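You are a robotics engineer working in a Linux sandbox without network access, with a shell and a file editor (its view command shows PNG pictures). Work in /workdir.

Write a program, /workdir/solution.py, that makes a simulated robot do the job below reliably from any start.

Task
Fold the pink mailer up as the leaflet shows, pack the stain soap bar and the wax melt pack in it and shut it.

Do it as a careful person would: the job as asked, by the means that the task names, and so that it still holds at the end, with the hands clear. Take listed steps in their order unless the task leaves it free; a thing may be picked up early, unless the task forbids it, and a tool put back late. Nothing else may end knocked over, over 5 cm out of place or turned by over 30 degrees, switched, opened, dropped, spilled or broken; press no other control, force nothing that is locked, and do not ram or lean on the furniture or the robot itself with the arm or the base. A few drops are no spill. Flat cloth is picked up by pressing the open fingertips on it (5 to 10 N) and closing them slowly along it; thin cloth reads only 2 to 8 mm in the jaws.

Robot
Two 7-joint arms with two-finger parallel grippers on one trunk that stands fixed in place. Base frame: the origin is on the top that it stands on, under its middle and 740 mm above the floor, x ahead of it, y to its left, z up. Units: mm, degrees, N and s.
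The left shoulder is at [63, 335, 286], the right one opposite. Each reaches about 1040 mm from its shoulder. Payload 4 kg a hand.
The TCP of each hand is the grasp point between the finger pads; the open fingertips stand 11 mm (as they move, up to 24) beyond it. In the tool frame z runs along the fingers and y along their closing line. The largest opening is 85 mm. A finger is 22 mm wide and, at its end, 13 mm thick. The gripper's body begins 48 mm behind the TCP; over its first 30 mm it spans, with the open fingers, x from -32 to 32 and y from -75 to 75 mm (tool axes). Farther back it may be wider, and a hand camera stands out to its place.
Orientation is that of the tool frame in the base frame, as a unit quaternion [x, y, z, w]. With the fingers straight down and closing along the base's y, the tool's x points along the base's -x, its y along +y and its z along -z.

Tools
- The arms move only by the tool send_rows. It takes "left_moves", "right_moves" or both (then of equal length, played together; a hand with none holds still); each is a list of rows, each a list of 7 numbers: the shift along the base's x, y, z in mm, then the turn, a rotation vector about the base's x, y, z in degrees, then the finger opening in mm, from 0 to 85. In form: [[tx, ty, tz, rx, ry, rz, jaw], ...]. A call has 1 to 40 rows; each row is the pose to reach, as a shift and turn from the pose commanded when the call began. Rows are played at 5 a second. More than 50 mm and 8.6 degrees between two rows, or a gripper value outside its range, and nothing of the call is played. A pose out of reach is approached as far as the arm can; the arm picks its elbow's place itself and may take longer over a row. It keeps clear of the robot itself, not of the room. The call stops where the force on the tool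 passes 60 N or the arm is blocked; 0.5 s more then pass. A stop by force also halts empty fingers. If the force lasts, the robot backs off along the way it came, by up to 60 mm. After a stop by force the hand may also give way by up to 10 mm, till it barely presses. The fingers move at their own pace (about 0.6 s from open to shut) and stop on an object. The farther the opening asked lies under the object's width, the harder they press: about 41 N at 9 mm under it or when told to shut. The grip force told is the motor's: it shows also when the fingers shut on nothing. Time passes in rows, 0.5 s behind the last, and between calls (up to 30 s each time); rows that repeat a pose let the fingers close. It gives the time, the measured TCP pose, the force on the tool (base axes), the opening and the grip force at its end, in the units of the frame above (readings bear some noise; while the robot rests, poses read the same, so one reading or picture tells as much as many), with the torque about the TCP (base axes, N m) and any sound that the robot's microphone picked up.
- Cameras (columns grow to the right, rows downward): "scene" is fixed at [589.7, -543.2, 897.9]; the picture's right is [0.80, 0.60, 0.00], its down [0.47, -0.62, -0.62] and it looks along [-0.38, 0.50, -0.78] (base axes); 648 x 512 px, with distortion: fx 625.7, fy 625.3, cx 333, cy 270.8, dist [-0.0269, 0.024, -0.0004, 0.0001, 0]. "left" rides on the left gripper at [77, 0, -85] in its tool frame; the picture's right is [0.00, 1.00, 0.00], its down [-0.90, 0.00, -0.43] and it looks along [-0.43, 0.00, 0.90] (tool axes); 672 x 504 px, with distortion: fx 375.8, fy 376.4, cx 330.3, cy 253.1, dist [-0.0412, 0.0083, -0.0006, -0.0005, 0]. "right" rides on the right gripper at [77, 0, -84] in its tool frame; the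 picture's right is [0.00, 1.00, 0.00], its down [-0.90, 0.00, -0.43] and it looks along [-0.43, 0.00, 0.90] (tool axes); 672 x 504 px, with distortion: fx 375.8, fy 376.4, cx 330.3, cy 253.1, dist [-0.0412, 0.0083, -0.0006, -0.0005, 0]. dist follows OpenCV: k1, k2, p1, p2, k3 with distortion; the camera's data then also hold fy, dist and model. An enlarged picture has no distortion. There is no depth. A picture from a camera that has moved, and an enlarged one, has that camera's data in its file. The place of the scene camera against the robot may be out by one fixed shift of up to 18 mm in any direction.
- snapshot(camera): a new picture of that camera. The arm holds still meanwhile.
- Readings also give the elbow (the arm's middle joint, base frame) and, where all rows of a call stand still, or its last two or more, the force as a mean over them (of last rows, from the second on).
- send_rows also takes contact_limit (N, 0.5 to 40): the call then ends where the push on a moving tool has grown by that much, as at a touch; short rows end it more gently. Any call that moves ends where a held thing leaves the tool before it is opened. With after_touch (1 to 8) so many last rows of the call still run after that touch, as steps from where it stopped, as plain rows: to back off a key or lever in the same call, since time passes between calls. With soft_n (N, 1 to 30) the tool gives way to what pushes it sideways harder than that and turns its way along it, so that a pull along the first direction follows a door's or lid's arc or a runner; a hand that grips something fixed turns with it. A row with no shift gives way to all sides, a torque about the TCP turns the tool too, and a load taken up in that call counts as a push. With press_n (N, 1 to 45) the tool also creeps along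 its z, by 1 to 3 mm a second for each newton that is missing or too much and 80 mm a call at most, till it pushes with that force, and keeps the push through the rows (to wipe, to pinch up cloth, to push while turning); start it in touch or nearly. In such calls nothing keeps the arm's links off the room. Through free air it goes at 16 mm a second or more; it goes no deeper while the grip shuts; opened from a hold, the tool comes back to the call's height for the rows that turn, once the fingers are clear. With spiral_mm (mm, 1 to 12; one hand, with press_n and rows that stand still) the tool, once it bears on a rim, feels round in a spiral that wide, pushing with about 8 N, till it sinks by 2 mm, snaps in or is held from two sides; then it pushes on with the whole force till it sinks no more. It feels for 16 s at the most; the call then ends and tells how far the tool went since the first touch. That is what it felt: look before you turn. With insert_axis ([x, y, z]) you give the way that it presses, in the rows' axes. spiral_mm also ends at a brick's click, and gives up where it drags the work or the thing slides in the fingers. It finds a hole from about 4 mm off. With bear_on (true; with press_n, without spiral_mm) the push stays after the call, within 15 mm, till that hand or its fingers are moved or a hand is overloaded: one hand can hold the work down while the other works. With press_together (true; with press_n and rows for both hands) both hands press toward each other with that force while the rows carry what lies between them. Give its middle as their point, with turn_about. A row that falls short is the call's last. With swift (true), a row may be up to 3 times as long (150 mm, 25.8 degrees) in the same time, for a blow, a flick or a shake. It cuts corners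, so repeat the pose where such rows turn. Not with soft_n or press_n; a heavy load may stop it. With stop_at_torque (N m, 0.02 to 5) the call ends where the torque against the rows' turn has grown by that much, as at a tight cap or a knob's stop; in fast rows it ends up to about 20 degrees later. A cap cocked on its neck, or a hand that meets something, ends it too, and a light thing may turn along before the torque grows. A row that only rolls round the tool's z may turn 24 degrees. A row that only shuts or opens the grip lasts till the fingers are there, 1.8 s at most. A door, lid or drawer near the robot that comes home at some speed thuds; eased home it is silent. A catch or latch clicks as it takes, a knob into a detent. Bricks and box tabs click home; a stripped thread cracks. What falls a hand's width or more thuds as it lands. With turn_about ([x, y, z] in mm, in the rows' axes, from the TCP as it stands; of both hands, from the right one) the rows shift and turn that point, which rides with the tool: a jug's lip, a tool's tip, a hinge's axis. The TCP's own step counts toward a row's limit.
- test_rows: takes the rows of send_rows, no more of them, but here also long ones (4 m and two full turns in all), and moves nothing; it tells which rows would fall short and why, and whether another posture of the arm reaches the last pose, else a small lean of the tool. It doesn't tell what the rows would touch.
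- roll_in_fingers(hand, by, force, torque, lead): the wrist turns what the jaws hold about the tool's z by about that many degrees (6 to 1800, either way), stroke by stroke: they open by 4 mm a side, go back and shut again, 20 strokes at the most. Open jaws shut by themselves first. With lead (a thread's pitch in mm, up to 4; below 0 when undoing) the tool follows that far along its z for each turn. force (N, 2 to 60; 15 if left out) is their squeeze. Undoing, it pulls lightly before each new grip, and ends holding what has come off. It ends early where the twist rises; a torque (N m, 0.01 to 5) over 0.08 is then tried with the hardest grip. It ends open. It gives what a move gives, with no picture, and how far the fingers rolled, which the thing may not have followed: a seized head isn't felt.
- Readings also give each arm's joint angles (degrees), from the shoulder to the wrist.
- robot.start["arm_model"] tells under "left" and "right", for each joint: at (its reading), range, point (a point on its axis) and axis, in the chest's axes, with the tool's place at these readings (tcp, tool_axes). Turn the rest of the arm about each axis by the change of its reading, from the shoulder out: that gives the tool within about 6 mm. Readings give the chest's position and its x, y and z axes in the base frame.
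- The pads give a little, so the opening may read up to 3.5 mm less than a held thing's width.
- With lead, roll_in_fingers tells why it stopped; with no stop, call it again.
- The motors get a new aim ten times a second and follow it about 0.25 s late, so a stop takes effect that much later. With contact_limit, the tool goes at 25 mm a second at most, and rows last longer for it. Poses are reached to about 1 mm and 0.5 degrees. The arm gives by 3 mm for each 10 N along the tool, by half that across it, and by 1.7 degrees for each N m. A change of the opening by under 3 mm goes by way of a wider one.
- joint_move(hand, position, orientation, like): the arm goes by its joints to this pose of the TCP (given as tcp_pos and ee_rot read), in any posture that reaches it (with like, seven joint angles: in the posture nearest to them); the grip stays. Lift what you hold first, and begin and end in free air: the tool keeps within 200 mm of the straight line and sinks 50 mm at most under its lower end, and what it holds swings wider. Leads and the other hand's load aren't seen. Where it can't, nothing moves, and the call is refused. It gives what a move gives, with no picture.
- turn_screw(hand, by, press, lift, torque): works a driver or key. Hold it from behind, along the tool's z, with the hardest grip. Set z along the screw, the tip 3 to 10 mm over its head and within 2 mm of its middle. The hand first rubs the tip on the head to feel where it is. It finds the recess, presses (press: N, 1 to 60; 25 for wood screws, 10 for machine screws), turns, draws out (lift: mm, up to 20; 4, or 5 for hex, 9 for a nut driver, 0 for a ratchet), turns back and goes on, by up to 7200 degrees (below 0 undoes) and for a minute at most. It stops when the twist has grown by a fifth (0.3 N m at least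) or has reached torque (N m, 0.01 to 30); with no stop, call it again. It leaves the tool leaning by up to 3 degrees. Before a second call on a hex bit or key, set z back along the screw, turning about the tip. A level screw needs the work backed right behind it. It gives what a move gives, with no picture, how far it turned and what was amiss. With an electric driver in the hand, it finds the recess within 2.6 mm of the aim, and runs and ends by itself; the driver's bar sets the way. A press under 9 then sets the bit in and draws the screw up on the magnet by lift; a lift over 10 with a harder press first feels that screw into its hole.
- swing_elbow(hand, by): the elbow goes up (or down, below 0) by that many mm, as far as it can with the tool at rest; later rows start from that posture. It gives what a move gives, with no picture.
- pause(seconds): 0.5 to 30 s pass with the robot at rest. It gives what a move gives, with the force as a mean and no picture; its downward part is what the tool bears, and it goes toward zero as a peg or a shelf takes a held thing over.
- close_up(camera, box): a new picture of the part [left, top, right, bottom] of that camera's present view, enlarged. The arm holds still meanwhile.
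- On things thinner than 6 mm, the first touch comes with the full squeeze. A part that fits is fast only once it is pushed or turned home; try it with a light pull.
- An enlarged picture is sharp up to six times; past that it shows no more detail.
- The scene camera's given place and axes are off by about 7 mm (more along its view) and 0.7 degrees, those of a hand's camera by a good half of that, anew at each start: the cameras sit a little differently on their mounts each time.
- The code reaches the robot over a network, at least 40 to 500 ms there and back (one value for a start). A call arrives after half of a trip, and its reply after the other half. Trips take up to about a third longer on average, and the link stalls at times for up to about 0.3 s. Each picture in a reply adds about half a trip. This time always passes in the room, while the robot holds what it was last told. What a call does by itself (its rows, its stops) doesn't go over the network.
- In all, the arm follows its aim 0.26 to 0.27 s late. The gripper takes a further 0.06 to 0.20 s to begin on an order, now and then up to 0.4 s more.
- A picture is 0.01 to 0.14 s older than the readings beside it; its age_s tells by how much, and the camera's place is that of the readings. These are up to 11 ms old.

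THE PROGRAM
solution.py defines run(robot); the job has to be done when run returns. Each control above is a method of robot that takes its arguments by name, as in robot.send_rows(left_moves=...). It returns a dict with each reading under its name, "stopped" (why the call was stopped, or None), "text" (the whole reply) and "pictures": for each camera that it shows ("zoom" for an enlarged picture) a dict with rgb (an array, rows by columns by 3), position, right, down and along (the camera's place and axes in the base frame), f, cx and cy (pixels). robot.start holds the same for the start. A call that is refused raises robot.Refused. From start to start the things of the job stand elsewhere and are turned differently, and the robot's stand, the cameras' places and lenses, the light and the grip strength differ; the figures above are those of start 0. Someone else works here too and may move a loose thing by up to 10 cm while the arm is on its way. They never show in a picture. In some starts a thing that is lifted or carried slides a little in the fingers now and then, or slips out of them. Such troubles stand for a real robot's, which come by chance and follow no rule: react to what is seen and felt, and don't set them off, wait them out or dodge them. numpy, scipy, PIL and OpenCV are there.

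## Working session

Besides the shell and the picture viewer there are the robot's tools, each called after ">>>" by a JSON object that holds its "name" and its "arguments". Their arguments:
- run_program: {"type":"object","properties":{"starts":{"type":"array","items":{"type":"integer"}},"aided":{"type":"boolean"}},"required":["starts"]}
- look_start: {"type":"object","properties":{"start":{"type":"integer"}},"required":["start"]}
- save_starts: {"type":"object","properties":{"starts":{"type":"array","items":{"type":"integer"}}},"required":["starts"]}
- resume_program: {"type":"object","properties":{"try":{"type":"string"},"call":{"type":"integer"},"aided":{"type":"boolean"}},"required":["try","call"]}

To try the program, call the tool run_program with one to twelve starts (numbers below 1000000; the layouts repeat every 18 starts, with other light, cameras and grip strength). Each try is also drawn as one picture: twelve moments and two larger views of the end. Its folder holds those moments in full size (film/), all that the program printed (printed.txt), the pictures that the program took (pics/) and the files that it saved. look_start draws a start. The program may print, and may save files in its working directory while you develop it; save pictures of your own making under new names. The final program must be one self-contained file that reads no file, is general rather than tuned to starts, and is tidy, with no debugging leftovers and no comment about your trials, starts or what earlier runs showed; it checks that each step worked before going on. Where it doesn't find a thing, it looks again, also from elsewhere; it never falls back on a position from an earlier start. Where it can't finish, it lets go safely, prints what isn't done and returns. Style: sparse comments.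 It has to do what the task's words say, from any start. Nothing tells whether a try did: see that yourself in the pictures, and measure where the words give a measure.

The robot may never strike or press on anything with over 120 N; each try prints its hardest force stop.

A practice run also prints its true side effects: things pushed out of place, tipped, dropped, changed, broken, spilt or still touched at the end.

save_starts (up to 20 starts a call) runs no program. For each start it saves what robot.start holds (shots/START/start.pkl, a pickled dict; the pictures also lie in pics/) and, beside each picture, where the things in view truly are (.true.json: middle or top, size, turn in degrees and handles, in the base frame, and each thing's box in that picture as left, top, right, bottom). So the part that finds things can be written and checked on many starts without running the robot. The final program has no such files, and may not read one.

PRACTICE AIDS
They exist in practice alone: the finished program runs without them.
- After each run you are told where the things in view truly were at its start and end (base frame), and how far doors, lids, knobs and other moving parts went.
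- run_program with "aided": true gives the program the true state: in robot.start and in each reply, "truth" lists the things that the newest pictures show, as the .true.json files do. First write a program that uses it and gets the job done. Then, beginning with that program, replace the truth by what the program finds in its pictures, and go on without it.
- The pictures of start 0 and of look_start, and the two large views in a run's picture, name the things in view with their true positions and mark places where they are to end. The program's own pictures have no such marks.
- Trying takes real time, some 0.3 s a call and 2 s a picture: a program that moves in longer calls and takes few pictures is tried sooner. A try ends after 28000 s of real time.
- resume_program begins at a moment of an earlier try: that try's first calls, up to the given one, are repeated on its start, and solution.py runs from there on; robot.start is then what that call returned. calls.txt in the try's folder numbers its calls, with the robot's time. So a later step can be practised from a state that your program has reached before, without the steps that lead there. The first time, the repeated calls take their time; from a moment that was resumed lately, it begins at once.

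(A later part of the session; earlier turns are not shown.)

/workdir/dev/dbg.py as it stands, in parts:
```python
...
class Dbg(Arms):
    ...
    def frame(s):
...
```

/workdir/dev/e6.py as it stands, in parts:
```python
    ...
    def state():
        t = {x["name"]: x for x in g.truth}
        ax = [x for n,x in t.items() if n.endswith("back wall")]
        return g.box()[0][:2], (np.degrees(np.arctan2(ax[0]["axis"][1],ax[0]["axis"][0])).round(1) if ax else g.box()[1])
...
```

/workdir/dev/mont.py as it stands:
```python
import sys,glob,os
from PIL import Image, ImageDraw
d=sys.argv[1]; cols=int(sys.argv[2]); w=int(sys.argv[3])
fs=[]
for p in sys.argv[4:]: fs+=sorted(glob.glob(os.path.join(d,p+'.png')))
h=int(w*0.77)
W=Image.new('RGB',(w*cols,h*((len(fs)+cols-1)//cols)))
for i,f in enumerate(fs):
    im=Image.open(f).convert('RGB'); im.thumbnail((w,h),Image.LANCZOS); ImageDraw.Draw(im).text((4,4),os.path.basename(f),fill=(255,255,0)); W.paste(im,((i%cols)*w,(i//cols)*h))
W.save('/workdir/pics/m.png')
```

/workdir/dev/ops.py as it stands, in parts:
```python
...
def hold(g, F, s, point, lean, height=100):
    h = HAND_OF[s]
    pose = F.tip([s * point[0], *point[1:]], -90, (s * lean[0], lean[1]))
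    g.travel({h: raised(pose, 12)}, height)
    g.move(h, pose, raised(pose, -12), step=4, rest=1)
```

```bash
cd /workdir
for e in e10 e12 e14 e20 e27 e30 e31 e35 e36; do echo "#### $e"; cat dev/$e.py; done; cat mk.sh rl.sh last.sh
```

```text
#### e10
def run(robot):
    g = Dbg(robot)
    F = g.status()
    hold = F.tip([-28, 20, 3], 180, (-10, 12))
    g.travel({"right": raised(hold, 12)}, 200)
    g.bear("right", hold, 38)
    lift_edge(g, "left", lambda d, z: F.tip([30, -59 - d, z], -90, (0, 0), 0, (0, 11)), 62, 8, [(12, 10, 1), (25, 10, 3), (45, 8, 6), (65, 4, 10), (90, 0, 15), (100, 0, 14)], 150)
    g.show("a0")
    if g.angles()["F"] < 60: return
    g.move("left", F.tip([30, -110, 70], -90))
    g.travel({"right": TABLE.tip([400, -400, 200], 0)}, 150)
    F = g.status()
    g.travel({"left": F.tip([30, -80, 32], 0, (0, 0), 80)}, 100)
    g.grip("left", 0)
    F = g.show("a1")
    carry(g, "left", F, Frame(240, 0, -90), -90 - F.yaw)
    F = g.show("a2")
    g.grip("left", 85)
    hold = F.tip([-190, 10, 3], 180, (0, 12))
    g.travel({"left": raised(hold, 12)}, 120)
    F = g.status()
    g.bear("left", hold, 25)
    F = g.show("a3")
#### e12
def run(robot):
    g = Dbg(robot); g.snap("scene")
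    F = g.status()
    g.move("left", raised(g.aim["left"], 4.5))
    G = Frame(375, 50, 90)
    carry(g, "left", F, G, G.yaw - F.yaw)
    F = g.status()
    hold = F.tip([-55, 95, 3], 90, (-12, 22))
    g.travel({"right": raised(hold, 12)}, 120)
    g.bear("right", hold, 22)
    p, R, jaw = g.aim["left"]
    crease = F.world([30, -59, 1.5]); arm = p - crease
    def at(a, r=118):
        T = turn(F.axes[:, 0] * -np.interp(a, [95, 150], [0, 32]))
        return F.world([30, 59 - r * cos(a), 1.5 + r * sin(a)]) + T @ arm, T @ R, jaw
    g.move("left", *[at(a) for a in range(8, 81, 8)], at(87, 116), at(93, 113))
    g.show("a0")
    g.move("right", (hold[0] - 40 * hold[1][:, 2], hold[1], 0))
    g.travel({"right": F.tip([-260, 60, 140], 120)}, 60)
    g.move("left", *[at(a, 113) for a in range(100, 121, 5)])
    g.move("left", *[at(a, 113) for a in range(125, 141, 5)])
    g.show("a1")
    g.move("left", *[at(a, 113) for a in range(145, 151, 5)])
    g.show("a2")
    g.move("left", *[at(a, 113) for a in range(142, 93, -8)], at(86, 116), at(78))
    g.show("a3")
    g.move("left", *[at(a) for a in range(72, -1, -8)])
    F = g.show("a4")
    G = Frame(265, 0, 90)
    carry(g, "left", F, G, G.yaw - F.yaw)
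    g.grip("left", 85)
    g.move("left", raised(g.aim["left"], 60))
    g.show("a5")
#### e14
def run(robot):
    g = Dbg(robot); g.snap("scene")
    F = Frame(378.8, 53.4, 90.3)
    G = Frame(283, 0, 90)
    carry(g, "left", F, G, G.yaw - F.yaw)
    F = g.status()
    hold = F.tip([-182, 0, 3], -90, (-10, 0))
    g.travel({"right": raised(hold, 12)}, 120)
    g.bear("right", hold, 38)
    g.grip("left", 85)
    g.move("left", raised(g.aim["left"], 60))
    F = g.status()
    P = lambda u, v, z, lean=0: F.tip([u, v, z], 180, (0, lean))
    g.travel({"left": P(65, 185, 235)}, 270)
    g.move("left", P(65, 185, 185))
    g.show("a0")
    g.move("left", P(55, 120, 195), P(40, 59, 200, 5), P(20, -15, 180, 18))
    g.status()
    g.move("left", P(20, -15, 110, 20))
    g.status()
    g.move("left", P(20, 12, 45, 20), step=15)
    g.status()
    g.move("left", P(20, 20, 24, 20), step=8)
    g.show("a1")
    g.move("left", P(20, 12, 45, 20), P(20, -15, 110, 20), P(20, 0, 180, 18), P(20, 70, 200, 10), P(40, 100, 225, 0), P(40, 100, 260, 0))
    F = g.show("a2")
    Q = lambda v, z: F.tip([-45, v, z], -90, (0, 0), 0, (0, 11))
    g.travel({"left": Q(-125, 20)}, 280)
    g.move("left", Q(-107, 22), Q(-88, 38), Q(-62, 46), step=12)
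    g.status()
    g.move("left", *[Q(-59 - 50 * cos(a), 3 + 50 * sin(a)) for a in (105, 120, 135, 150, 160)], step=12)
    g.show("a3")
    g.move("left", *[Q(-59 - 50 * cos(a), 3 + 50 * sin(a)) for a in (135, 110, 85)], Q(-75, 90))
    g.show("a4")
#### e20
def run(robot):
    g = Dbg(robot); g.snap("scene")
    F = g.status()
    fold_ears(g, F, 1)
    F = g.show("a0")
    hold_strip(g, F, 1)
    g.lift("right")
    fold_ears(g, F, -1)
    F = g.show("a2")
    clamp_walls(g, F, -1)
    F = g.show("a3")
#### e27
def run(robot):
    g = Dbg(robot); F = g.st()
    g.lift("left", 10)
    seat(g, F, 1)
    g.lift("right", 50)
    F = g.st()
    flatten_ears(g, F, -1)
    g.move("right", F.tip([-170, -20, 90], -90))
    g.move("left", raised(g.aim["left"], 30))
    hold(g, F, 1, (40, 5, 6), (2, -22), 85); F = g.st()
    raise_side(g, F, -1)
    g.move("left", raised(g.aim["left"], 30))
    hold(g, F, 1, (95, 0, 70), (6, -25), 85); F = g.st()
    roll_side(g, F, -1)
    seat(g, F, -1)
    g.show("a0")
    g.lift("right", 60); g.lift("left", 60)
    g.show("a1")
#### e30
def run(robot):
    g = Dbg(robot); h = "right"; s = -1
    F = Frame(283.2, -4.4, 90)
    g.aim[h] = (*g.aim[h][:2], 0)
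    Q = lambda u, z, jaw=0, lean=0: F.tip([s * u, 0, z], -90, (s * lean, 0), jaw)
    g.move(h, *[Q(98 + 70 * cos(a), 6 + 70 * sin(a)) for a in (10, 20, 30, 45, 60, 75, 90)], step=10)
    g.grip(h, 10)
    g.move(h, Q(98, 65, 10), step=5); g.grip(h, 0)
    g.move(h, *[Q(99 + 63 * cos(a), 2 + 63 * sin(a)) for a in (80, 70, 60, 45, 30, 20, 10, 4)], step=8); g.st()
    g.move(h, Q(160, 6, 0, -14), Q(158, 6, 0, -28), step=3, rest=2); g.st()
    g.move(h, Q(162, 6, 0, -14), Q(162, 7), step=5)
    g.lift("left", 30)
    hold(g, F, 1, (95, 0, 70), (6, -25), 85); F = g.st()
    roll_side(g, F, -1)
    seat(g, F, -1)
    g.lift("right", 60); g.lift("left", 60)
    F = g.st()
    pack(g, F, "left", "stain soap bar", 23, 25, 37, 20)
    F = g.st()
    pack(g, F, "right", "wax melt pack", -3, 33, -33, 24)
    g.show("a1")
#### e31
def run(robot):
    g = Dbg(robot); F = g.st()
    hold(g, F, -1, (95, -35, 70), (8, -30), 100); F = g.st()
    fold_wing(g, F, 1)
    g.show("a0")
    g.move("left", F.tip([190, -40, 200], -90, (6, -10)))
    g.lift("right", 50); F = g.st()
    hold(g, F, 1, (95, -35, 70), (8, -30), 100); F = g.st()
    g.move("right", F.tip([-200, -40, 180], -90, (-6, -10)))
    fold_wing(g, F, -1)
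    g.show("a1")
    fold_flap(g, F, -1)
    g.travel({"right": F.tip([-220, 0, 200], -55, (-30, -8))}, 200)
    g.lift("left", 50)
    g.show("a2")
#### e35
def run(robot):
    g = Dbg(robot); F = g.st()
    g.move("left", F.tip([190, -50, 120], -90, (8, -20)))
    g.travel({h: p[0] for h, p in corners_at(F, [(12, 170, 90, 15)]).items()}, 140)
    g.go(corners_at(F, [(12, 115, 86, 16)]))
    g.go(corners_at(F, [(11, 92, 86, 8), (11, 72, 85, 2)] + [(l, 71, 86 - (l - 11) * .1) for l in (16, 22, 28, 34, 39, 44, 49, 54)]), step=8); g.st()
    g.go(corners_at(F, [(54, 86, 80, 0)]), step=8); F = g.st()
    g.move("right", *corners_at(F, [(54, 100, 82, 22), (54, 140, 86, 50)])["right"]); g.st()
    g.travel({"right": placed(F, ridge_pose(-1, 50, 56, 42, 35))}, 200)
    g.move("right", placed(F, ridge_pose(-1, 50, 56, 42)), step=8); F = g.show("a0")
    g.move("left", *corners_at(F, [(54, 100, 82, 22), (54, 160, 86, 60)])["left"]); g.st()
    S = lambda u, v, z, lean=0: F.tip([u, v, z], 90, (lean, 8), 85)
    g.travel({"left": F.tip([190, -20, 150], 30, (0, 0), 85)}, 150)
    g.move("left", F.tip([110, 85, 130], 60, (0, 5), 85), S(40, 85, 110), S(22, 85, 46), S(20, 73, 44)); g.show("a1")
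    for part in ((62, 70, 78, 86), (94, 102, 110, 118)):
        g.move("right", *[placed(F, ridge_pose(-1, 50, t, 42 - (t - 56) * .177)) for t in part], rest=2); g.st()
    g.show("a2")
    g.move("right", *[placed(F, ridge_pose(-1, l, 118, 31)) for l in (52, 55, 58, 61, 64, 66)], rest=1); g.show("a3")
#### e36
def run(robot):
    g = Dbg(robot); F = Frame(297.2, -7.2, 86.8)
    P = lambda u, v, z, jaw=0: F.tip([u, v, z], 70, (18, 5), jaw)
    g.move("left", F.tip([22, 80, 105], 90, (0, 8), 85))
    g.move("left", P(55, 50, 112), P(55, 10, 112), rest=1)
    g.move("left", P(55, 10, 90), step=6); g.st()
    g.move("right", placed(F, ridge_pose(-1, 66, 118, 31, 10), 45), placed(F, ridge_pose(-1, 66, 118, 31, 70), 45)); g.show("a0")
    g.move("right", F.tip([-200, -60, 150], 180, (-10, -10)))
    g.move("left", P(55, 6, 75), P(55, 5, 60), step=4, rest=2); g.show("a1")
    g.lift("left", 60); g.call("pause", seconds=3); g.show("a2")
    g.travel({"left": F.tip([200, 0, 200], 0)}, 150)
    g.call("pause", seconds=10); g.show("a3")
#!/bin/bash
cd /workdir; for f in "$@"; do cat dev/$f.py; echo; echo; done > solution.py; python3 -m py_compile solution.py
#!/bin/bash
cd /workdir; D=$(./last.sh); echo $D $(tail -1 $D/calls.txt); cut -c1-${2:-170} $D/log.txt | sed 's/ q\[[^]]*\]//'; python3 dev/mont.py $D ${1:-3} 480 'a?'
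#!/bin/bash
ls -d /workdir/runs/* | sort | tail -${1:-1} | head -1
```

View /workdir/pics/maps.png

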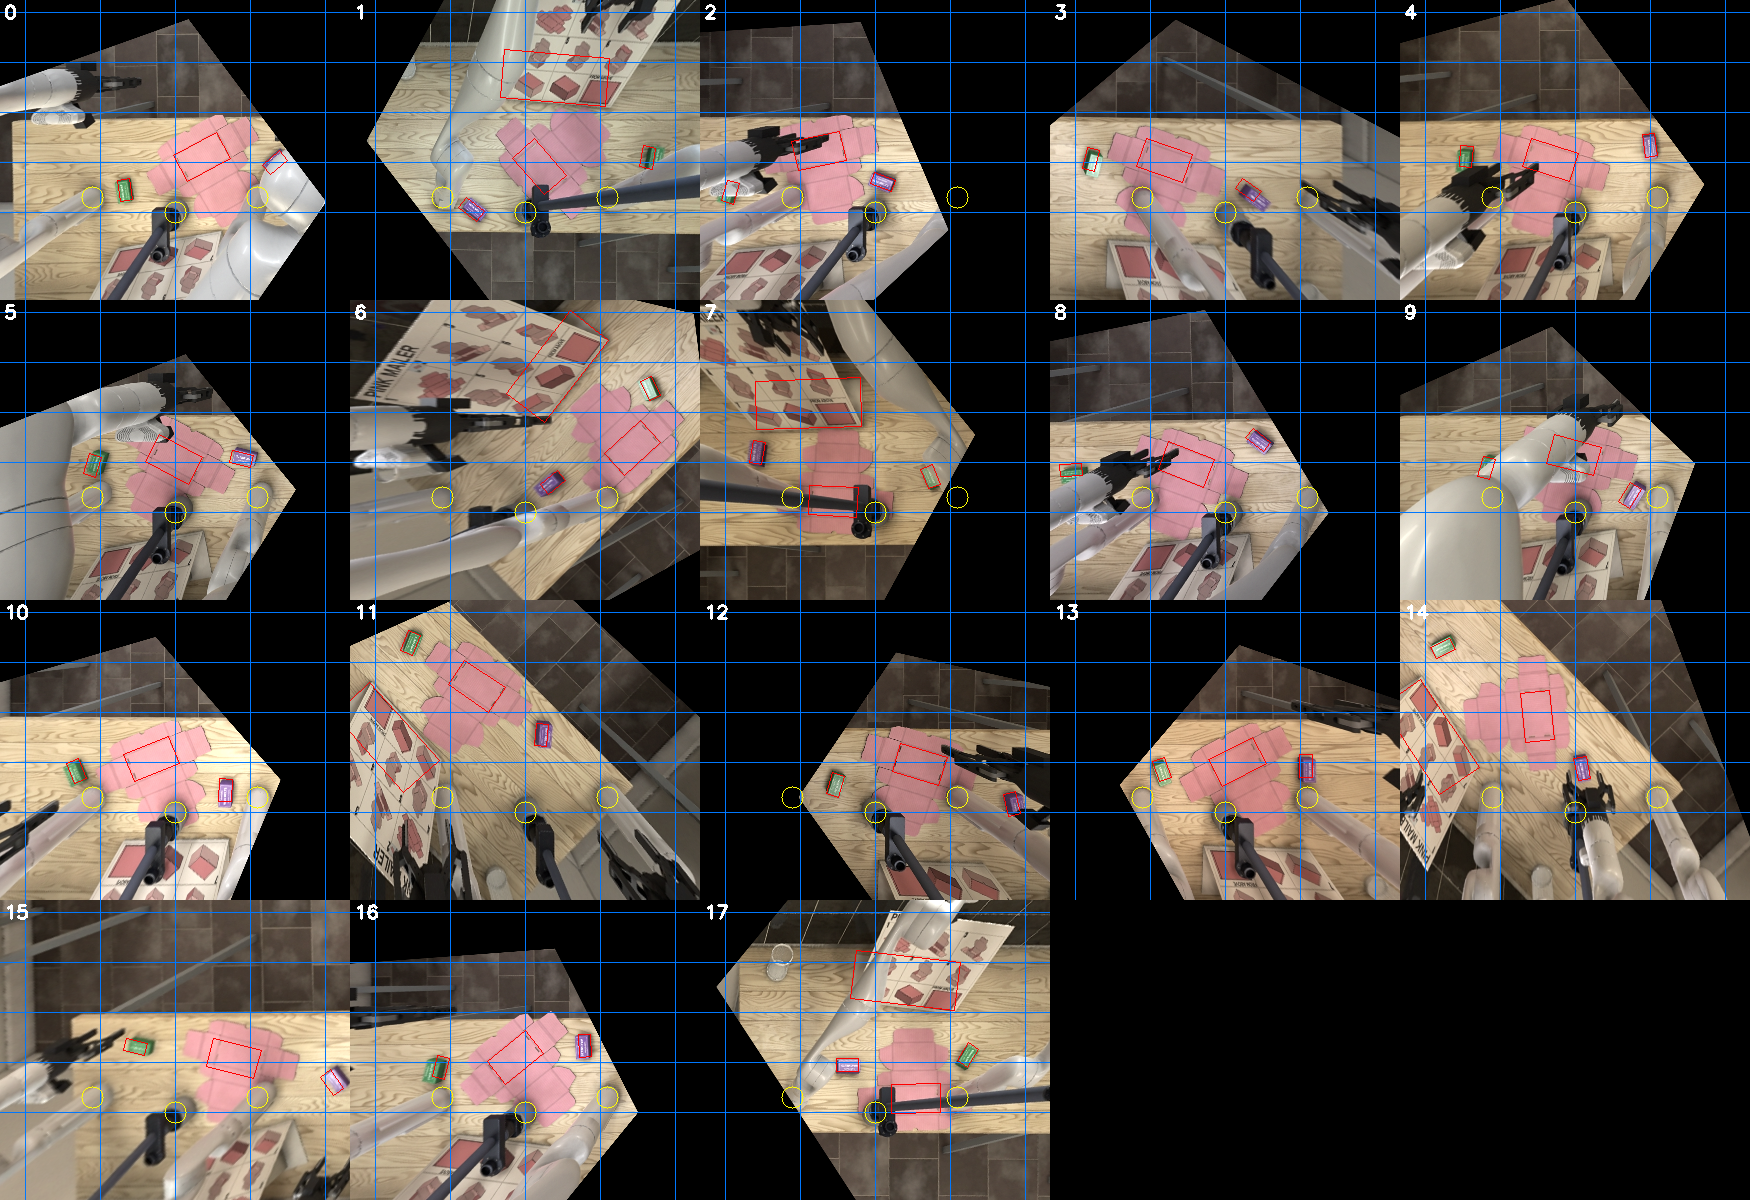

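View /workdir/pics/lf.png

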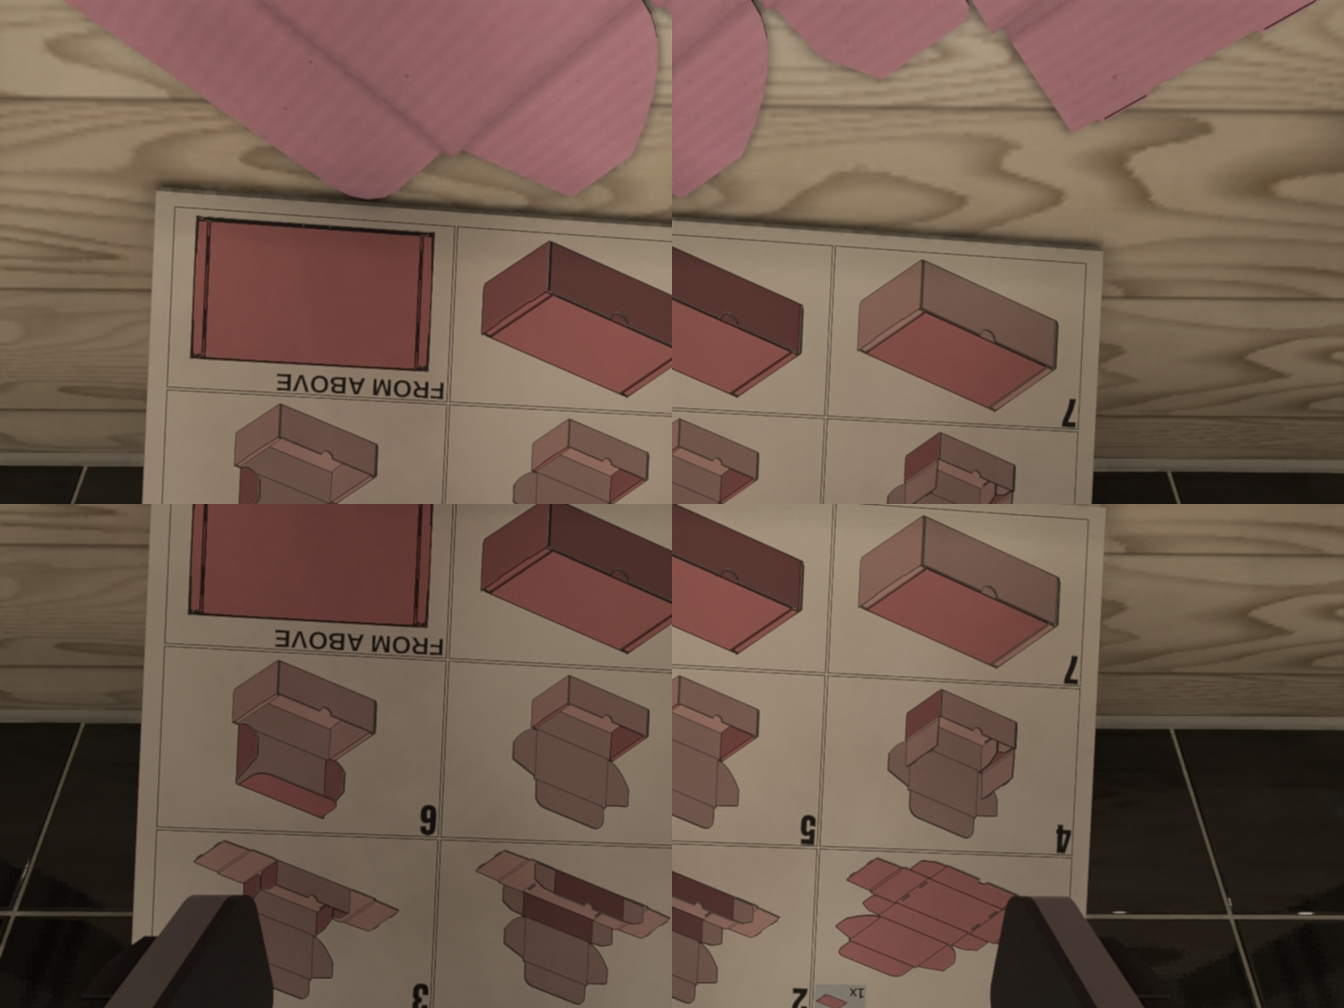

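```bash
cd /workdir && cat dev/model.py | head -80; grep -rh "test_rows" dev/*.py | head -5; python3 - <<'E'
import json,glob
for s in range(18):
    T={}
    for f in glob.glob(f'shots/{s}/pics/*.true.json'):
        d=json.load(open(f))
        d=d if isinstance(d,list) else d.get('things',d)
        for t in d:
            if 'now' not in t: T[t['name']]=t
    print(s,' | '.join(f"{k[:7]} {[round(x) for x in t['centre']]} {t.get('yaw',0):.0f}"+(f" sz{[round(x) for x in t['size']]}" if s==1 or k[:4] not in('pink','stai','wax ','leaf','fold') else '') for k,t in T.items()))
E
```

```text
"""Offline model: hand boxes vs card panels."""
import numpy as np
exec(open('/workdir/dev/core.py').read())
def mirror(P): return [(-u, v) for u, v in P]
def flipv(P): return [(u, -v) for u, v in P]
EAR = [(94.6, 62), (149, 62), (149, 102), (125, 116), (94.6, 117.5)]
WING = [(87.5, 124), (110, 135), (125, 151), (140, 170), (140, 211), (87.5, 229)]
PAN = {"floor": (None, None, None, [(-98, -59), (98, -59), (98, 59), (-98, 59)]),
       "F": ("floor", (0, -59), (-1, 0), [(-94.6, -59), (94.6, -59), (94.6, -121), (-94.6, -121)]),
       "B": ("floor", (0, 59), (1, 0), [(-94.6, 59), (94.6, 59), (94.6, 121), (-94.6, 121)]),
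       "L": ("B", (0, 121), (1, 0), [(-87.5, 121), (87.5, 121), (87.5, 236), (-87.5, 236)]),
       "T": ("L", (0, 236), (1, 0), [(-82, 236), (82, 236), (82, 275), (76, 288), (64, 293), (-64, 293), (-76, 288), (-82, 275)])}
for n, s in (("r", 1), ("l", -1)):
    m = (lambda P: P) if s > 0 else mirror
    PAN[n + "fe"] = ("F", (94.6 * s, 0), (0, -s), m(flipv(EAR)))
    PAN[n + "be"] = ("B", (94.6 * s, 0), (0, -s), m(EAR))
    PAN[n + "w"] = ("L", (87.5 * s, 0), (0, -s), m(WING))
    PAN[n + "o"] = ("floor", (98 * s, 0), (0, -s), m([(98, -60), (161, -60), (161, 60), (98, 60)]))
    PAN[n + "t"] = (n + "o", (161 * s, 0), (0, -s), m([(161, -58), (168, -58), (168, 58), (161, 58)]))
    PAN[n + "i"] = (n + "t", (168 * s, 0), (0, -s), m([(168, -56), (228, -53), (228, 53), (168, 56)]))
def transforms(ang):
    T = {}
    for n, (par, p, ax, _) in PAN.items():
        if par is None: T[n] = (np.eye(3), np.array([0, 0, 1.5])); continue
        R0, t0 = T[par]; R = turn(np.array([*ax, 0.0]) * ang.get(n, 0)); p = np.array([*p, 0.0])
        T[n] = (R0 @ R, R0 @ (p - R @ p) + t0)
    return T
def corners(ang):
    T = transforms(ang)
    return {n: np.c_[np.array(PAN[n][3], float), np.zeros(len(PAN[n][3]))] @ T[n][0].T + T[n][1] for n in PAN}
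def poly_dist(Q, P):
    P = np.array(P, float); A, B = P, np.roll(P, -1, 0); E = B - A
    D = Q[:, None, :2] - A; t = np.clip((D * E).sum(-1) / (E * E).sum(-1), 0, 1)
    d = np.linalg.norm(D - t[..., None] * E, axis=-1).min(1)
    cr = E[:, 0] * D[..., 1] - E[:, 1] * D[..., 0]
    d[(cr >= 0).all(1) | (cr <= 0).all(1)] = 0
    return np.hypot(d, Q[:, 2]) - 1.5
def hand_boxes(j):
    d = tip_depth(j); B = {}
    for s, n in ((1, "+"), (-1, "-")):
        B["pad" + n] = ((-11, 11), (s * j / 2, s * (j / 2 + 13)), (d - 37, d))
        B["link" + n] = ((-13.5, 13.5), (s * j / 2, s * (j / 2 + 30)), (d - 57, d - 37))
        B["inner" + n] = ((-19.5, 19.5), (s * max(0, j / 2 - 12), s * (j / 2 + 14)), (d - 62, d - 42))
        B["knuckle" + n] = ((-15, 15), (s * 52, s * 75), (-93, -36))
    B["body"] = ((-32, 32), (-45, 45), (-125, -48))
    B["plug"] = ((-65, -32), (-20, 20), (-115, -77))
    B["cube"] = ((58, 97), (-14, 14), (-108, -66))
    B["white"] = ((40, 86), (-45, 45), (-150, -123))
    return B
_c = {}
def hand_points(j, step=5):
    key = (round(j), step)
    if key not in _c:
        P, N = [], []
        for n, b in hand_boxes(j).items():
            st = step if n[:3] in ("pad", "lin") else step * 1.6
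            ax = [np.linspace(lo, hi, int(abs(hi - lo) / st) + 2) for lo, hi in b]
            I = np.stack(np.meshgrid(*[np.arange(len(a)) for a in ax], indexing="ij"), -1).reshape(-1, 3)
            I = I[((I == 0) | (I == [len(a) - 1 for a in ax])).any(1)]
            P.append(np.stack([ax[k][I[:, k]] for k in range(3)], 1)); N += [n] * len(I)
        a, z = np.meshgrid(np.arange(0, 360, 12), np.arange(-330, -110, 10))
        P.append(np.c_[46 * cos(a.ravel()), 46 * sin(a.ravel()), z.ravel()]); N += ["wrist"] * a.size
        _c[key] = np.vstack(P), np.array(N)
    return _c[key]
def clear(pose, ang, only=None, skip=()):
    """pose in the box frame -> {panel: (distance, hand part, point)}"""
    p, R, j = pose; P, N = hand_points(j); W = P @ R.T + p; out = {}
    for n, (Rn, tn) in transforms(ang).items():
        if n in skip or only and n not in only: continue
        d = poly_dist((W - tn) @ Rn, PAN[n][3]); k = d.argmin(); out[n] = (d[k], N[k], W[k])
    k = W[:, 2].argmin(); out["table"] = (W[k, 2], N[k], W[k])
    return out
def reach(hand, F, pose):
    p, R = F.world(pose[0]), F.axes @ pose[1]
    return np.linalg.norm(wrist(hand, p, R)), posture(hand, p, R)
def report(hand, F, pose, ang, lim=12):
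    c = clear(pose, ang); d, q = reach(hand, F, pose)
    return f"d{d:.0f} q{q[4:].round().astype(int).tolist()} " + " ".join(f"{n}:{v[0]:.0f}{v[1]}@z{v[2][2]:.0f}" for n, v in c.items() if v[0] < lim and n not in ("floor", "ro", "rt", "ri", "lo", "lt", "li") or v[0] < 2)
def interp(poses, step=8):
    out = [(0, poses[0])]
        if name != "test_rows": s.calls += 1Traceback (most recent call last):
  File "<stdin>", line 9, in <module>
  File "<stdin>", line 9, in <genexpr>
KeyError: 'centre'
```

```bash
cd /workdir && grep -rhi "fall short\|would\|reach" runs/*/log.txt runs/*/printed.txt 2>/dev/null | cut -c1-330 | awk '{k=$0; gsub(/[0-9.-]+/,"",k); if(!(k in s)){s[k]=1; print}}' | head -14; du -sh runs; df -h . | tail -1
```

```text
    ['right hand out of reach, approached as far as the arm can: row 4 (row 4: joint 6 at its end (1 is at the shoulder); short by 13.0 mm and 1.0 degrees)']
    ['left hand out of reach, approached as far as the arm can: row 6 (row 6: joint 6, 7 at its end (1 is at the shoulder); short by 1.0 mm and 8.0 degrees)']
    ['right hand out of reach, approached as far as the arm can: row 11 (row 11: joint 6, 7 at its end (1 is at the shoulder); short by 7.0 mm and 3.0 degre']
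    ['left hand out of reach, approached as far as the arm can: row 4 (row 4: joint 7 at its end (1 is at the shoulder); short by 3.0 mm and 6.0 degrees)', 'stops so far: 1, the hardest at 60 N', 'stopped in row 5 (left hand): the force on the tool passed its limit at 60 N (the readings are from after the stop); the commanded po
    ['left hand out of reach, approached as far as the arm can: row 3 (row 3: joint 7 at its end (1 is at the shoulder); short by 2.0 mm and 4.0 degrees)', 'stops so far: 1, the hardest at 60 N']
    ['left hand out of reach, approached as far as the arm can: row 2 (row 2: joint 4 at its end (1 is at the shoulder); short by 17.0 mm and 0.0 degrees)']
    ['left hand out of reach, approached as far as the arm can: row 2 (row 2: the arm would meet the other arm; short by 11.0 mm and 3.0 degrees)']
<run_path>.Failed: a hand could not get to its place (out of reach)
883M	runs
/dev/vda        252G  2.4G   79G   3% /
```

```bash
cd /workdir && ls shots/1 shots/1/pics; python3 - <<'E'
import json,glob
for s in range(18):
    T={}
    for f in glob.glob(f'shots/{s}/pics/*.true.json'):
        d=json.load(open(f))
        d=d if isinstance(d,list) else d.get('things',d)
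        for t in d:
            if 'now' not in t: T[t['name']]=t
    if s==1:
        for k,t in T.items(): print({a:b for a,b in t.items() if a not in('box','handles')})
    print(s,' | '.join(f"{k[:5]} {[round(x) for x in t.get('centre',t.get('top',[]))][:2]} {t.get('yaw',0):.0f}".replace(', ',',') for k,t in T.items()))
E
```

```text
shots/1:
pics
start.pkl

shots/1/pics:
000_left.json
000_left.png
000_left.true.json
000_right.json
000_right.png
000_right.true.json
000_scene.json
000_scene.png
000_scene.true.json
0 pink  [222,-108] 119 | stain [91,199] 8 | pink  [218,-110] 119 | wax m [199,-401] 131
{'name': 'pink mailer', 'centre': [183.0, -58.0, 2.0], 'size': [196.0, 118.0, 3.0], 'yaw': -138.0, 'tilt': 0, 'foot_top_z': [0.0, 3.0]}
{'name': 'stain soap bar', 'centre': [220.0, -491.0, 10.0], 'size': [85.0, 50.0, 19.0], 'yaw': 170.0, 'tilt': 0, 'foot_top_z': [0.0, 19.0]}
{'name': 'pink mailer inside', 'top': [185.0, -61.0, 3.0], 'size': [152.0, 91.0], 'yaw': -138.0}
{'name': 'wax melt pack', 'centre': [11.0, 214.0, 10.0], 'size': [90.0, 50.0, 20.0], 'yaw': -128.0, 'tilt': 0, 'foot_top_z': [0.0, 20.0]}
{'name': 'leaflet', 'centre': [537.0, -120.0, 133.0], 'size': [420.0, 193.0, 265.0], 'yaw': -95.0, 'tilt': 0, 'foot_top_z': [0.0, 265.0]}
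1 pink  [183,-58] -138 | stain [220,-491] 170 | pink  [185,-61] -138 | wax m [11,214] -128 | leafl [537,-120] -95
2 pink  [246,224] 102 | stain [81,579] 163 | pink  [242,223] 102 | wax m [122,-31] -111
3 pink  [207,242] 71 | stain [213,535] 166 | pink  [203,243] 71 | wax m [90,-93] -126
4 pink  [209,98] 72 | stain [224,435] 175 | pink  [205,99] 72 | wax m [269,-300] -173
5 pink  [212,4] 62 | stain [188,330] 162 | pink  [208,6] 62 | wax m [214,-266] 76
6 pink  [258,-431] -47 | stain [497,-502] 24 | pink  [261,-429] -47 | wax m [120,-111] 130 | leafl [583,-130] -38
7 pink  [45,167] -93 | stain [143,-221] -158 | wax m [239,470] -9 | leafl [435,266] -88 | pen p [530,750] -82
8 pink  [192,155] 69 | stain [170,616] 94 | pink  [189,156] 69 | wax m [290,-133] 52
9 pink  [229,4] 75 | stain [178,354] -17 | wax m [69,-220] -32
10 pink  [214,93] 112 | stain [166,394] -157 | pink  [210,92] 112 | wax m [89,-202] -3
11 pink  [505,193] 56 | stain [678,457] 158 | pink  [502,195] 56 | wax m [310,-65] 175 | leafl [300,555] 42
12 pink  [192,-179] 73 | stain [110,158] 162 | pink  [189,-178] 73 | wax m [33,-548] 13
13 pink  [203,-50] 117 | stain [173,252] -160 | pink  [200,-52] 117 | wax m [187,-324] -180
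14 pink  [385,150] 6 | stain [656,527] 117 | pink  [385,154] 6 | wax m [176,-29] 12 | leafl [302,579] 34
15 pink  [216,-235] 76 | stain [263,157] 77 | pink  [212,-234] 76 | wax m [119,-629] -144 | pen p [-280,-800] 98
16 pink  [221,38] 129 | stain [181,335] -14 | pink  [218,35] 129 | wax m [267,-240] -178
17 pink  [56,-164] -89 | stain [229,-372] 148 | pink  [60,-164] -89 | wax m [190,110] 89 | leafl [528,-122] -97
```

```bash
cd /workdir && mkdir -p src && cat > src/a_core.py <<'E'
"""Folds the pink mailer, packs the soap bar and the wax melts in it and shuts it."""
import re
from itertools import product

import cv2
import numpy as np
from scipy import ndimage
from scipy.spatial import cKDTree
from scipy.spatial.transform import Rotation

HANDS = ("left", "right")
SIGN = {"left": 1, "right": -1}
SHOULDER = {h: np.array([62.0, 332.0 * SIGN[h], 286.0]) for h in HANDS}
UPPER_ARM, FOREARM, HAND = 420.8, 314.4, 309.5
NEAREST, FARTHEST = 245, 700
UP = np.array([0.0, 0.0, 1.0])


class Failed(Exception):
    pass


def require(condition, otherwise):
    if not condition:
        raise Failed(otherwise)


# ---------------------------------------------------------------- geometry
# A pose is (position, rotation, opening).

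def wrap(a):
    return (a + 180.0) % 360.0 - 180.0


def cos(a):
    return np.cos(np.radians(a))


def sin(a):
    return np.sin(np.radians(a))


def bearing(v):
    return np.degrees(np.arctan2(v[1], v[0]))


def turn(vector):
    return Rotation.from_rotvec(vector, degrees=True).as_matrix()


def turn_of(matrix):
    return Rotation.from_matrix(matrix).as_rotvec(degrees=True)


def rotz(a):
    return np.array([[cos(a), -sin(a), 0], [sin(a), cos(a), 0], [0, 0, 1]])


def tip_depth(jaw):
    """How far the fingertips stand beyond the TCP at this opening."""
    return 11 + 0.942 * (np.sqrt(57.15 ** 2 - (jaw / 2 - 5) ** 2) - 43.13)


def orient(heading, lean=(0, 0)):
    """A hand pointing down, its camera toward heading, its wrist leaning by lean (degrees along x and y)."""
    return turn([-lean[1], lean[0], 0]) @ rotz(heading) @ np.diag([1.0, -1.0, -1.0])


def heading_and_lean(R):
    up = -R[:, 2]
    lean = up[:2] * np.degrees(np.arccos(np.clip(up[2], -1, 1))) / max(np.hypot(*up[:2]), 1e-9)
    return -bearing(orient(0, lean).T @ R[:, 0]), lean


def tip(x, y, z, heading=-90, lean=(0, 0), jaw=0, shift=(0, 0)):
    """The pose that puts the middle between the fingertips, or the spot shift away from it, at this point."""
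    spot = turn([-lean[1], lean[0], 0]) @ [*shift, -tip_depth(jaw)]
    return np.array([x, y, z]) - spot, orient(heading, lean), jaw


def raised(pose, by):
    return pose[0] + by * UP, pose[1], pose[2]


def opened(pose, jaw):
    return pose[0], pose[1], jaw


def swung(pose, point, vector):
    R = turn(vector)
    return point + R @ (pose[0] - point), R @ pose[1], pose[2]


class Frame:
    """A place on the table. For the mailer u runs along its floor and v toward its lid."""

    def __init__(self, x, y, yaw):
        self.origin, self.yaw, self.axes = np.array([x, y, 0.0]), yaw, rotz(yaw)

    def world(self, points):
        return np.asarray(points, float) @ self.axes.T + self.origin

    def local(self, points):
        return (np.asarray(points, float) - self.origin) @ self.axes

    def place(self, pose, side=1):
        """A pose given in this frame, in the base frame; side -1 mirrors it from +u to -u."""
        mirror = np.diag([side, 1.0, 1.0])
        return self.world(mirror @ pose[0]), self.axes @ mirror @ pose[1] @ np.diag([1.0, side, 1.0]), pose[2]

    def seen_from(self, pose, side=1):
        mirror = np.diag([side, 1.0, 1.0])
        return mirror @ self.local(pose[0]), mirror @ self.axes.T @ pose[1] @ np.diag([1.0, side, 1.0]), pose[2]


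def wrist(hand, pose):
    return pose[0] - HAND * pose[1][:, 2] - SHOULDER[hand]


def wrist_angles(hand, pose):
    """The last three joint angles of this pose with the elbow straight up."""
    w = wrist(hand, pose)
    d = np.linalg.norm(w)
    droop = np.degrees(np.arccos(np.clip((FOREARM ** 2 + d * d - UPPER_ARM ** 2) / (2 * FOREARM * d), -1, 1)))
    forearm = rotz(bearing(w)) @ turn([0, 90 - bearing([np.hypot(*w[:2]), w[2]]) + droop, 0])
    q5, q6, q7 = Rotation.from_matrix(forearm.T @ pose[1]).as_euler("ZYZ", degrees=True)
    if abs(q5) > 90:
        q5, q6, q7 = wrap(q5 + 180), -q6, q7 + 180
    return SIGN[hand] * q5, q6, SIGN[hand] * wrap(q7 + 180)


def hand_balls(pose):
    """Centres and radii of balls that cover a hand."""
    p, R, jaw = pose
    depth = tip_depth(jaw)
    balls = np.array([(0, s * y, z, r) for s in (1, -1)
                      for y, z, r in ((jaw / 2 + 6, depth - 10, 12), (jaw / 2 + 12, depth - 40, 20), (52, -62, 26))]
                     + [(0, 0, -85, 48), (77, 0, -87, 28), (63, 25, -137, 28), (63, -25, -137, 28)]
                     + [(0, 0, z, 48) for z in (-140, -195, -250, -310)])
    return p + balls[:, :3] @ R.T, balls[:, 3]


# ---------------------------------------------------------------- moving

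class Arms:
    """Moves of the two hands through poses in the base frame."""

    def __init__(self, robot):
        self.robot, self.state = robot, robot.start
        self.aim = {h: opened(self.pose(h), float(round(self.pose(h)[2]))) for h in HANDS}
        self.heard = ""

    def call(self, name, **args):
        reply = getattr(self.robot, name)(**args)
        if "left_tcp_pos" in reply:
            self.state = reply
        self.heard += " ".join(re.findall(r"heard:.*", reply["text"]))
        return reply

    def pose(self, hand):
        R = Rotation.from_quat(self.state[hand + "_ee_rot"]).as_matrix()
        return np.array(self.state[hand + "_tcp_pos"], float), R, float(np.clip(self.state[hand + "_grip_width"], 0, 85))

    def force(self, hand):
        return np.array(self.state.get(hand + "_mean force", self.state[hand + "_wrist_force"]), float)

    def rows(self, paths, step, rest=0):
        rows = {}
        for hand, poses in paths.items():
            rows[hand], (p0, R0, _) = [], self.aim[hand]
            for p1, R1, jaw in poses:
                twist = turn_of(R1 @ R0.T)
                n = int(np.ceil(max(np.linalg.norm(p1 - p0) / step, np.linalg.norm(twist) / 8.4, 1) - 1e-6))
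                rows[hand] += [(p0 + (p1 - p0) * k / n, turn(twist * k / n) @ R0, jaw) for k in range(1, n + 1)]
                p0, R0 = p1, R1
        count = max(map(len, rows.values())) + rest
        return {h: r + r[-1:] * (count - len(r)) for h, r in rows.items()}

    def relative(self, hand, rows):
        p0, R0, _ = self.aim[hand]
        return [[*map(float, p - p0), *map(float, turn_of(R @ R0.T)), float(jaw)] for p, R, jaw in rows]

    def go(self, paths, step=25.0, rest=0, carrying=False, **options):
        """Plays the paths (hand: poses); gives why they were cut short, or None."""
        rows, restarts = self.rows(paths, step, rest), 0
        while any(rows.values()):
            reply = self.call("send_rows", **{h + "_moves": self.relative(h, r[:40]) for h, r in rows.items()}, **options)
            trouble = reply["stopped"] or ("out of reach" if "out of reach" in reply["text"] else None)
            for h, r in rows.items():
                self.aim[h] = opened(self.pose(h), r[:40][-1][2]) if trouble or "press_n" in options else r[:40][-1]
            row = re.search(r"stopped in row (\d+)", reply["text"])
            if not trouble:
                rows = {h: r[40:] for h, r in rows.items()}
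            elif row and "left the tool" in reply["text"] and not carrying and restarts < 6:
                # Card that springs away from a finger is reported as a lost hold.
                rows, restarts = self.rows({h: r[int(row[1]) - 1:] for h, r in rows.items()}, step + 1), restarts + 1
            else:
                return trouble
        return None

    def route(self, hand, goal, height):
        """Up to this height, across with the wrist rolling the way its range allows, and down."""
        start = self.aim[hand]
        (a0, lean0), (a1, lean1) = heading_and_lean(start[1]), heading_and_lean(goal[1])
        q = self.state[hand + "_joint angles"]
        expected = bearing(wrist(hand, start)) - SIGN[hand] * (q[6] + q[4] * cos(q[5]))
        a0 = expected + wrap(a0 - expected)
        outward = bearing(wrist(hand, goal))
        a1 = outward + wrap(a1 - outward)
        top0, top1 = (p + max(0, height - p[2]) * UP for p in (start[0], goal[0]))
        n = int(np.ceil(max(np.linalg.norm(top1 - top0) / 45, (abs(a1 - a0) + np.linalg.norm(lean1 - lean0)) / 8.2, 1)))
        path = [(top0, *start[1:])]
        for t in np.linspace(0, 1, n + 1)[1:]:
            p, R = top0 + (top1 - top0) * t, orient(a0 + (a1 - a0) * t, lean0 + (lean1 - lean0) * t)
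            w = wrist(hand, (p, R))
            needed = np.sqrt(max(NEAREST ** 2 - w[2] ** 2, 0))
            path.append((p + w * [1, 1, 0] * max(needed / np.hypot(*w[:2]) - 1, 0), R, goal[2]))
        return path + [goal]

    def travel(self, goals, height, **options):
        for _ in range(2):
            trouble = self.go({h: self.route(h, goal, height) for h, goal in goals.items()}, step=46, **options)
            if trouble != "out of reach":
                break
        require(not trouble, f"a hand did not get to its place ({trouble})")


class Hand:
    """One hand at the mailer. Its poses are in the mailer's frame, with u counted toward the hand's own side."""

    def __init__(self, name, arms, mailer):
        self.name, self.side, self.arms, self.mailer = name, SIGN[name], arms, mailer
        self.other = None

    def world(self, pose):
        return self.mailer.frame.place(pose, self.side)

    @property
    def aim(self):
        return self.mailer.frame.seen_from(self.arms.aim[self.name], self.side)

    @property
    def pose(self):
        return self.mailer.frame.seen_from(self.arms.pose(self.name), self.side)

    @property
    def force(self):
        return self.arms.force(self.name) @ self.mailer.frame.axes * [self.side, 1, 1]

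    def move(self, *poses, **options):
        trouble = self.arms.go({self.name: [self.world(p) for p in poses]}, **options)
        require(not trouble, f"the {self.name} hand was stopped ({trouble})")

    def travel(self, pose, height, **options):
        self.arms.travel({self.name: self.world(pose)}, height, **options)

    def grip(self, jaw):
        self.move(opened(self.aim, jaw), rest=1)

    def pinches(self):
        return 1.2 < self.pose[2] < 7

    def bear(self, pose, force, height=100):
        """Comes down on the card at this pose and keeps pressing."""
        self.travel(raised(pose, 12), height)
        self.move(raised(pose, -force / 4), step=7)
        self.move(self.aim, rest=2, press_n=force, bear_on=True)

    def lean_on(self, pose, height=100):
        """Holds the card at this pose by the arm's own give."""
        self.travel(raised(pose, 12), height)
        self.move(pose, raised(pose, -12), step=4, rest=1)

    def lift(self, by=30):
        """Draws the hand back along its fingers and takes its aim from where it then rests."""
        p, R, jaw = self.aim
        self.move((p - by * R[:, 2], R, jaw), step=15, rest=1)
        self.arms.aim[self.name] = opened(self.arms.pose(self.name), jaw)
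E
grep -rh "heard" runs/05[15]/log.txt | head -3; grep -n "2[12][0-9],\|23[0-9]," runs/051/log.txt | head -12 | cut -c1-150; sed -n 1,12p runs/016/log.txt | cut -c1-150
```

```text
grep: runs/05[15]/log.txt: No such file or directory
grep: runs/051/log.txt: No such file or directory
sed: can't read runs/016/log.txt: No such file or directory
```

```bash
cd /workdir && ls runs | tail -4; grep -rh "heard" runs/05[15]*/log.txt | head -3 | cut -c1-200; sed 's/ q\[[^]]*\]//' runs/051*/log.txt | grep -v "==" | sed -n 14,60p | cut -c1-130; sed 's/ q\[[^]]*\]//' runs/016*/log.txt | sed -n 1,16p | cut -c1-130
```

```text
058_start10
059_start10
060_start10
061_start10
   SOUND 61 heard: click, click
    ['heard: click, click']
   SOUND 30 heard: click, click
#22 t333 r tip[-247,0,13] e[-0.5,0.4,-0.6] F[-0.1,0.1,-0.5] w0.0 
#23 t335 r tip[-246,0,0] e[0.7,0.6,2.0] F[1.3,1.3,8.9] w0.0 
#24 t336 r tip[-240,1,0] e[-6.7,0.5,2.2] F[-17.1,0.4,9.8] w0.0 
#25 t338 r tip[-202,1,55] e[-0.7,0.3,0.1] F[-2.4,-1.3,1.6] w0.0 li=54 lt=13 lo=2
#26 t340 r tip[-243,0,14] e[-0.1,-0.1,-0.5] F[0.5,0.3,0.5] w0.0 li=24 lt=0 lo=0
#27 t343 r tip[-174,0,26] e[-0.5,0.1,0.2] F[-2.6,-0.3,1.4] w0.0 li=94 lt=12
#28 t345 r tip[-226,0,90] e[-0.4,0.2,0.0] F[0.1,0.3,0.5] w0.0 li=46 lt=1
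#29 t349 r tip[-182,0,11] e[-0.3,0.2,-0.7] F[-0.0,0.2,0.6] w70.1 
#30 t351 r tip[-168,0,6] e[-0.5,0.2,0.3] F[-0.1,0.7,2.0] w3.2 li=83 lt=6
#31 t355 r tip[-98,0,75] e[-0.4,0.4,-0.4] F[-2.4,-1.9,1.3] w3.2 li=3 lt=-3 lo=90
#33 t357 r tip[-98,0,76] e[-0.0,0.9,0.1] F[-2.4,-0.6,0.8] w10.4 li=14 lo=87
#34 t359 r tip[-97,-1,70] e[0.1,0.4,4.7] F[-2.0,0.2,12.9] w10.4 li=12 lt=-1
#35 t360 r tip[-98,-1,69] e[-0.4,0.4,4.3] F[-4.1,-0.5,13.0] w3.3 li=-0 lo=90 lw=-2
#36 t364 r tip[-166,0,7] e[-4.2,1.2,0.4] F[-11.0,-2.8,2.4] w3.4 li=47 lt=42 lo=2 B=88 L=8
#38 t367 r tip[-164,-1,7] e[-5.8,0.9,0.8] F[-9.0,-0.5,4.1] w3.4 lt=73 lo=-0 lw=0
#40 t369 r tip[-165,-1,7] e[-3.2,1.1,0.2] F[-5.8,0.0,0.7] w3.4 li=32 lt=58
#41 t370 l tip[37,5,24] e[-0.1,-0.2,0.1] F[0.2,0.7,0.3] w0.0 li=36 lt=53
#42 t372 l tip[92,0,82] e[0.2,0.5,-0.4] F[-0.4,-1.2,-0.9] w0.0 lt=51
#43 t374 l tip[91,-1,69] e[-0.9,-0.1,11.4] F[3.7,2.2,29.7] w0.0 li=38
#45 t379 r tip[-100,0,70] e[-2.7,0.2,1.3] F[-8.1,-0.5,3.7] w3.2 li=-20 lt=24 rt=94 lo=86
#47 t381 r tip[-99,0,71] e[-1.6,0.7,1.2] F[-4.9,-0.0,3.0] w25.3 li=-1 lt=35 lo=75
#48 t383 r tip[-111,0,145] e[-0.8,0.8,0.2] F[0.8,-0.1,-0.4] w35.2 li=5 lt=37
#50 t386 r tip[-212,-2,61] e[0.0,-0.2,0.8] F[0.7,-0.4,0.0] w55.1 lo=40
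#51 t390 r tip[-79,-1,71] e[-0.3,1.2,-0.2] F[0.6,-0.1,0.5] w55.1 lt=49 li=22 lo=89
#53 t394 r tip[-84,0,13] e[-0.2,0.5,0.4] F[-0.5,1.6,2.5] w32.9 li=61 lt=95 lbe=90 lfe=89
#55 t397 r tip[-95,0,13] e[-1.9,0.5,1.1] F[-5.4,1.9,6.6] w9.6 li=108 lt=72
#57 t398 r tip[-94,0,12] e[0.4,0.3,-0.6] F[-0.3,0.7,0.0] w25.7 li=105 lt=74
#58 t400 r tip[-94,-1,85] e[0.2,-0.2,-0.1] F[-0.2,-0.8,0.7] w25.7 L=5
#60 t402 r tip[-95,0,82] e[-0.1,-0.0,-0.2] F[0.0,0.0,-0.5] w0.0 
   SOUND 61 heard: click, click
#61 t404 r tip[-93,0,70] e[1.9,0.2,11.5] F[0.5,2.8,29.2] w0.0 lt=94 li=87
    ['heard: click, click']
#64 t407 r tip[-100,-25,112] e[0.5,0.7,0.2] F[-0.1,0.3,0.1] w0.0 
#65 t409 l tip[97,-22,112] e[-0.7,0.2,0.3] F[-0.2,0.2,-0.6] w0.0 
  ==  #0  [214.4  93.2] 112.2 tilt 0
#1 t8 r tip[-28,21,15] e[-0.3,0.9,-0.0] F[1.0,-0.7,0.0] w0.0 
#2 t10 r tip[-28,20,4] e[-0.1,0.2,10.9] F[-5.4,4.2,26.9] w0.0 
#3 t11 r tip[-28,20,4] e[-0.0,0.2,10.7] F[-7.9,7.4,35.5] w0.0 
#4 t17 l tip[30,-140,14] e[0.3,0.3,-0.2] F[-0.7,-0.7,0.5] w0.0 
#5 t18 l tip[29,-140,0] e[-0.8,0.0,1.8] F[-0.1,0.6,5.7] w0.0 
#6 t20 l tip[29,-132,0] e[-0.5,-8.2,2.2] F[4.2,-13.9,4.8] w0.0 
#7 t22 l tip[28,-63,47] e[-0.9,-2.4,-0.3] F[-0.6,-3.4,-0.4] w0.0 F=101
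  == a0 #8 F=101 [213.8  93.6] 113.0 tilt 0
#9 t24 l tip[27,-111,70] e[-0.7,-0.6,0.1] F[-0.6,-0.1,0.6] w0.0 F=51
#10 t29 r tip[-527,20,185] e[0.3,-1.5,-14.9] F[0.8,-0.6,-0.1] w0.0 
  ==  #10 F=51 [213.8  93.6] 113.0 tilt 0
#11 t33 l tip[30,-79,33] e[0.4,0.8,1.0] F[-0.0,-0.5,-0.1] w80.1 
#12 t34 l tip[30,-60,27] e[-0.1,2.9,6.6] F[-0.0,3.1,11.0] w2.9 F=89
  == a1 #13 F=89 [229.8  99.8] 113.0 tilt 0
#15 t45 l tip[30,-59,27] e[3.1,1.3,6.0] F[1.9,0.3,12.6] w3.3 
```

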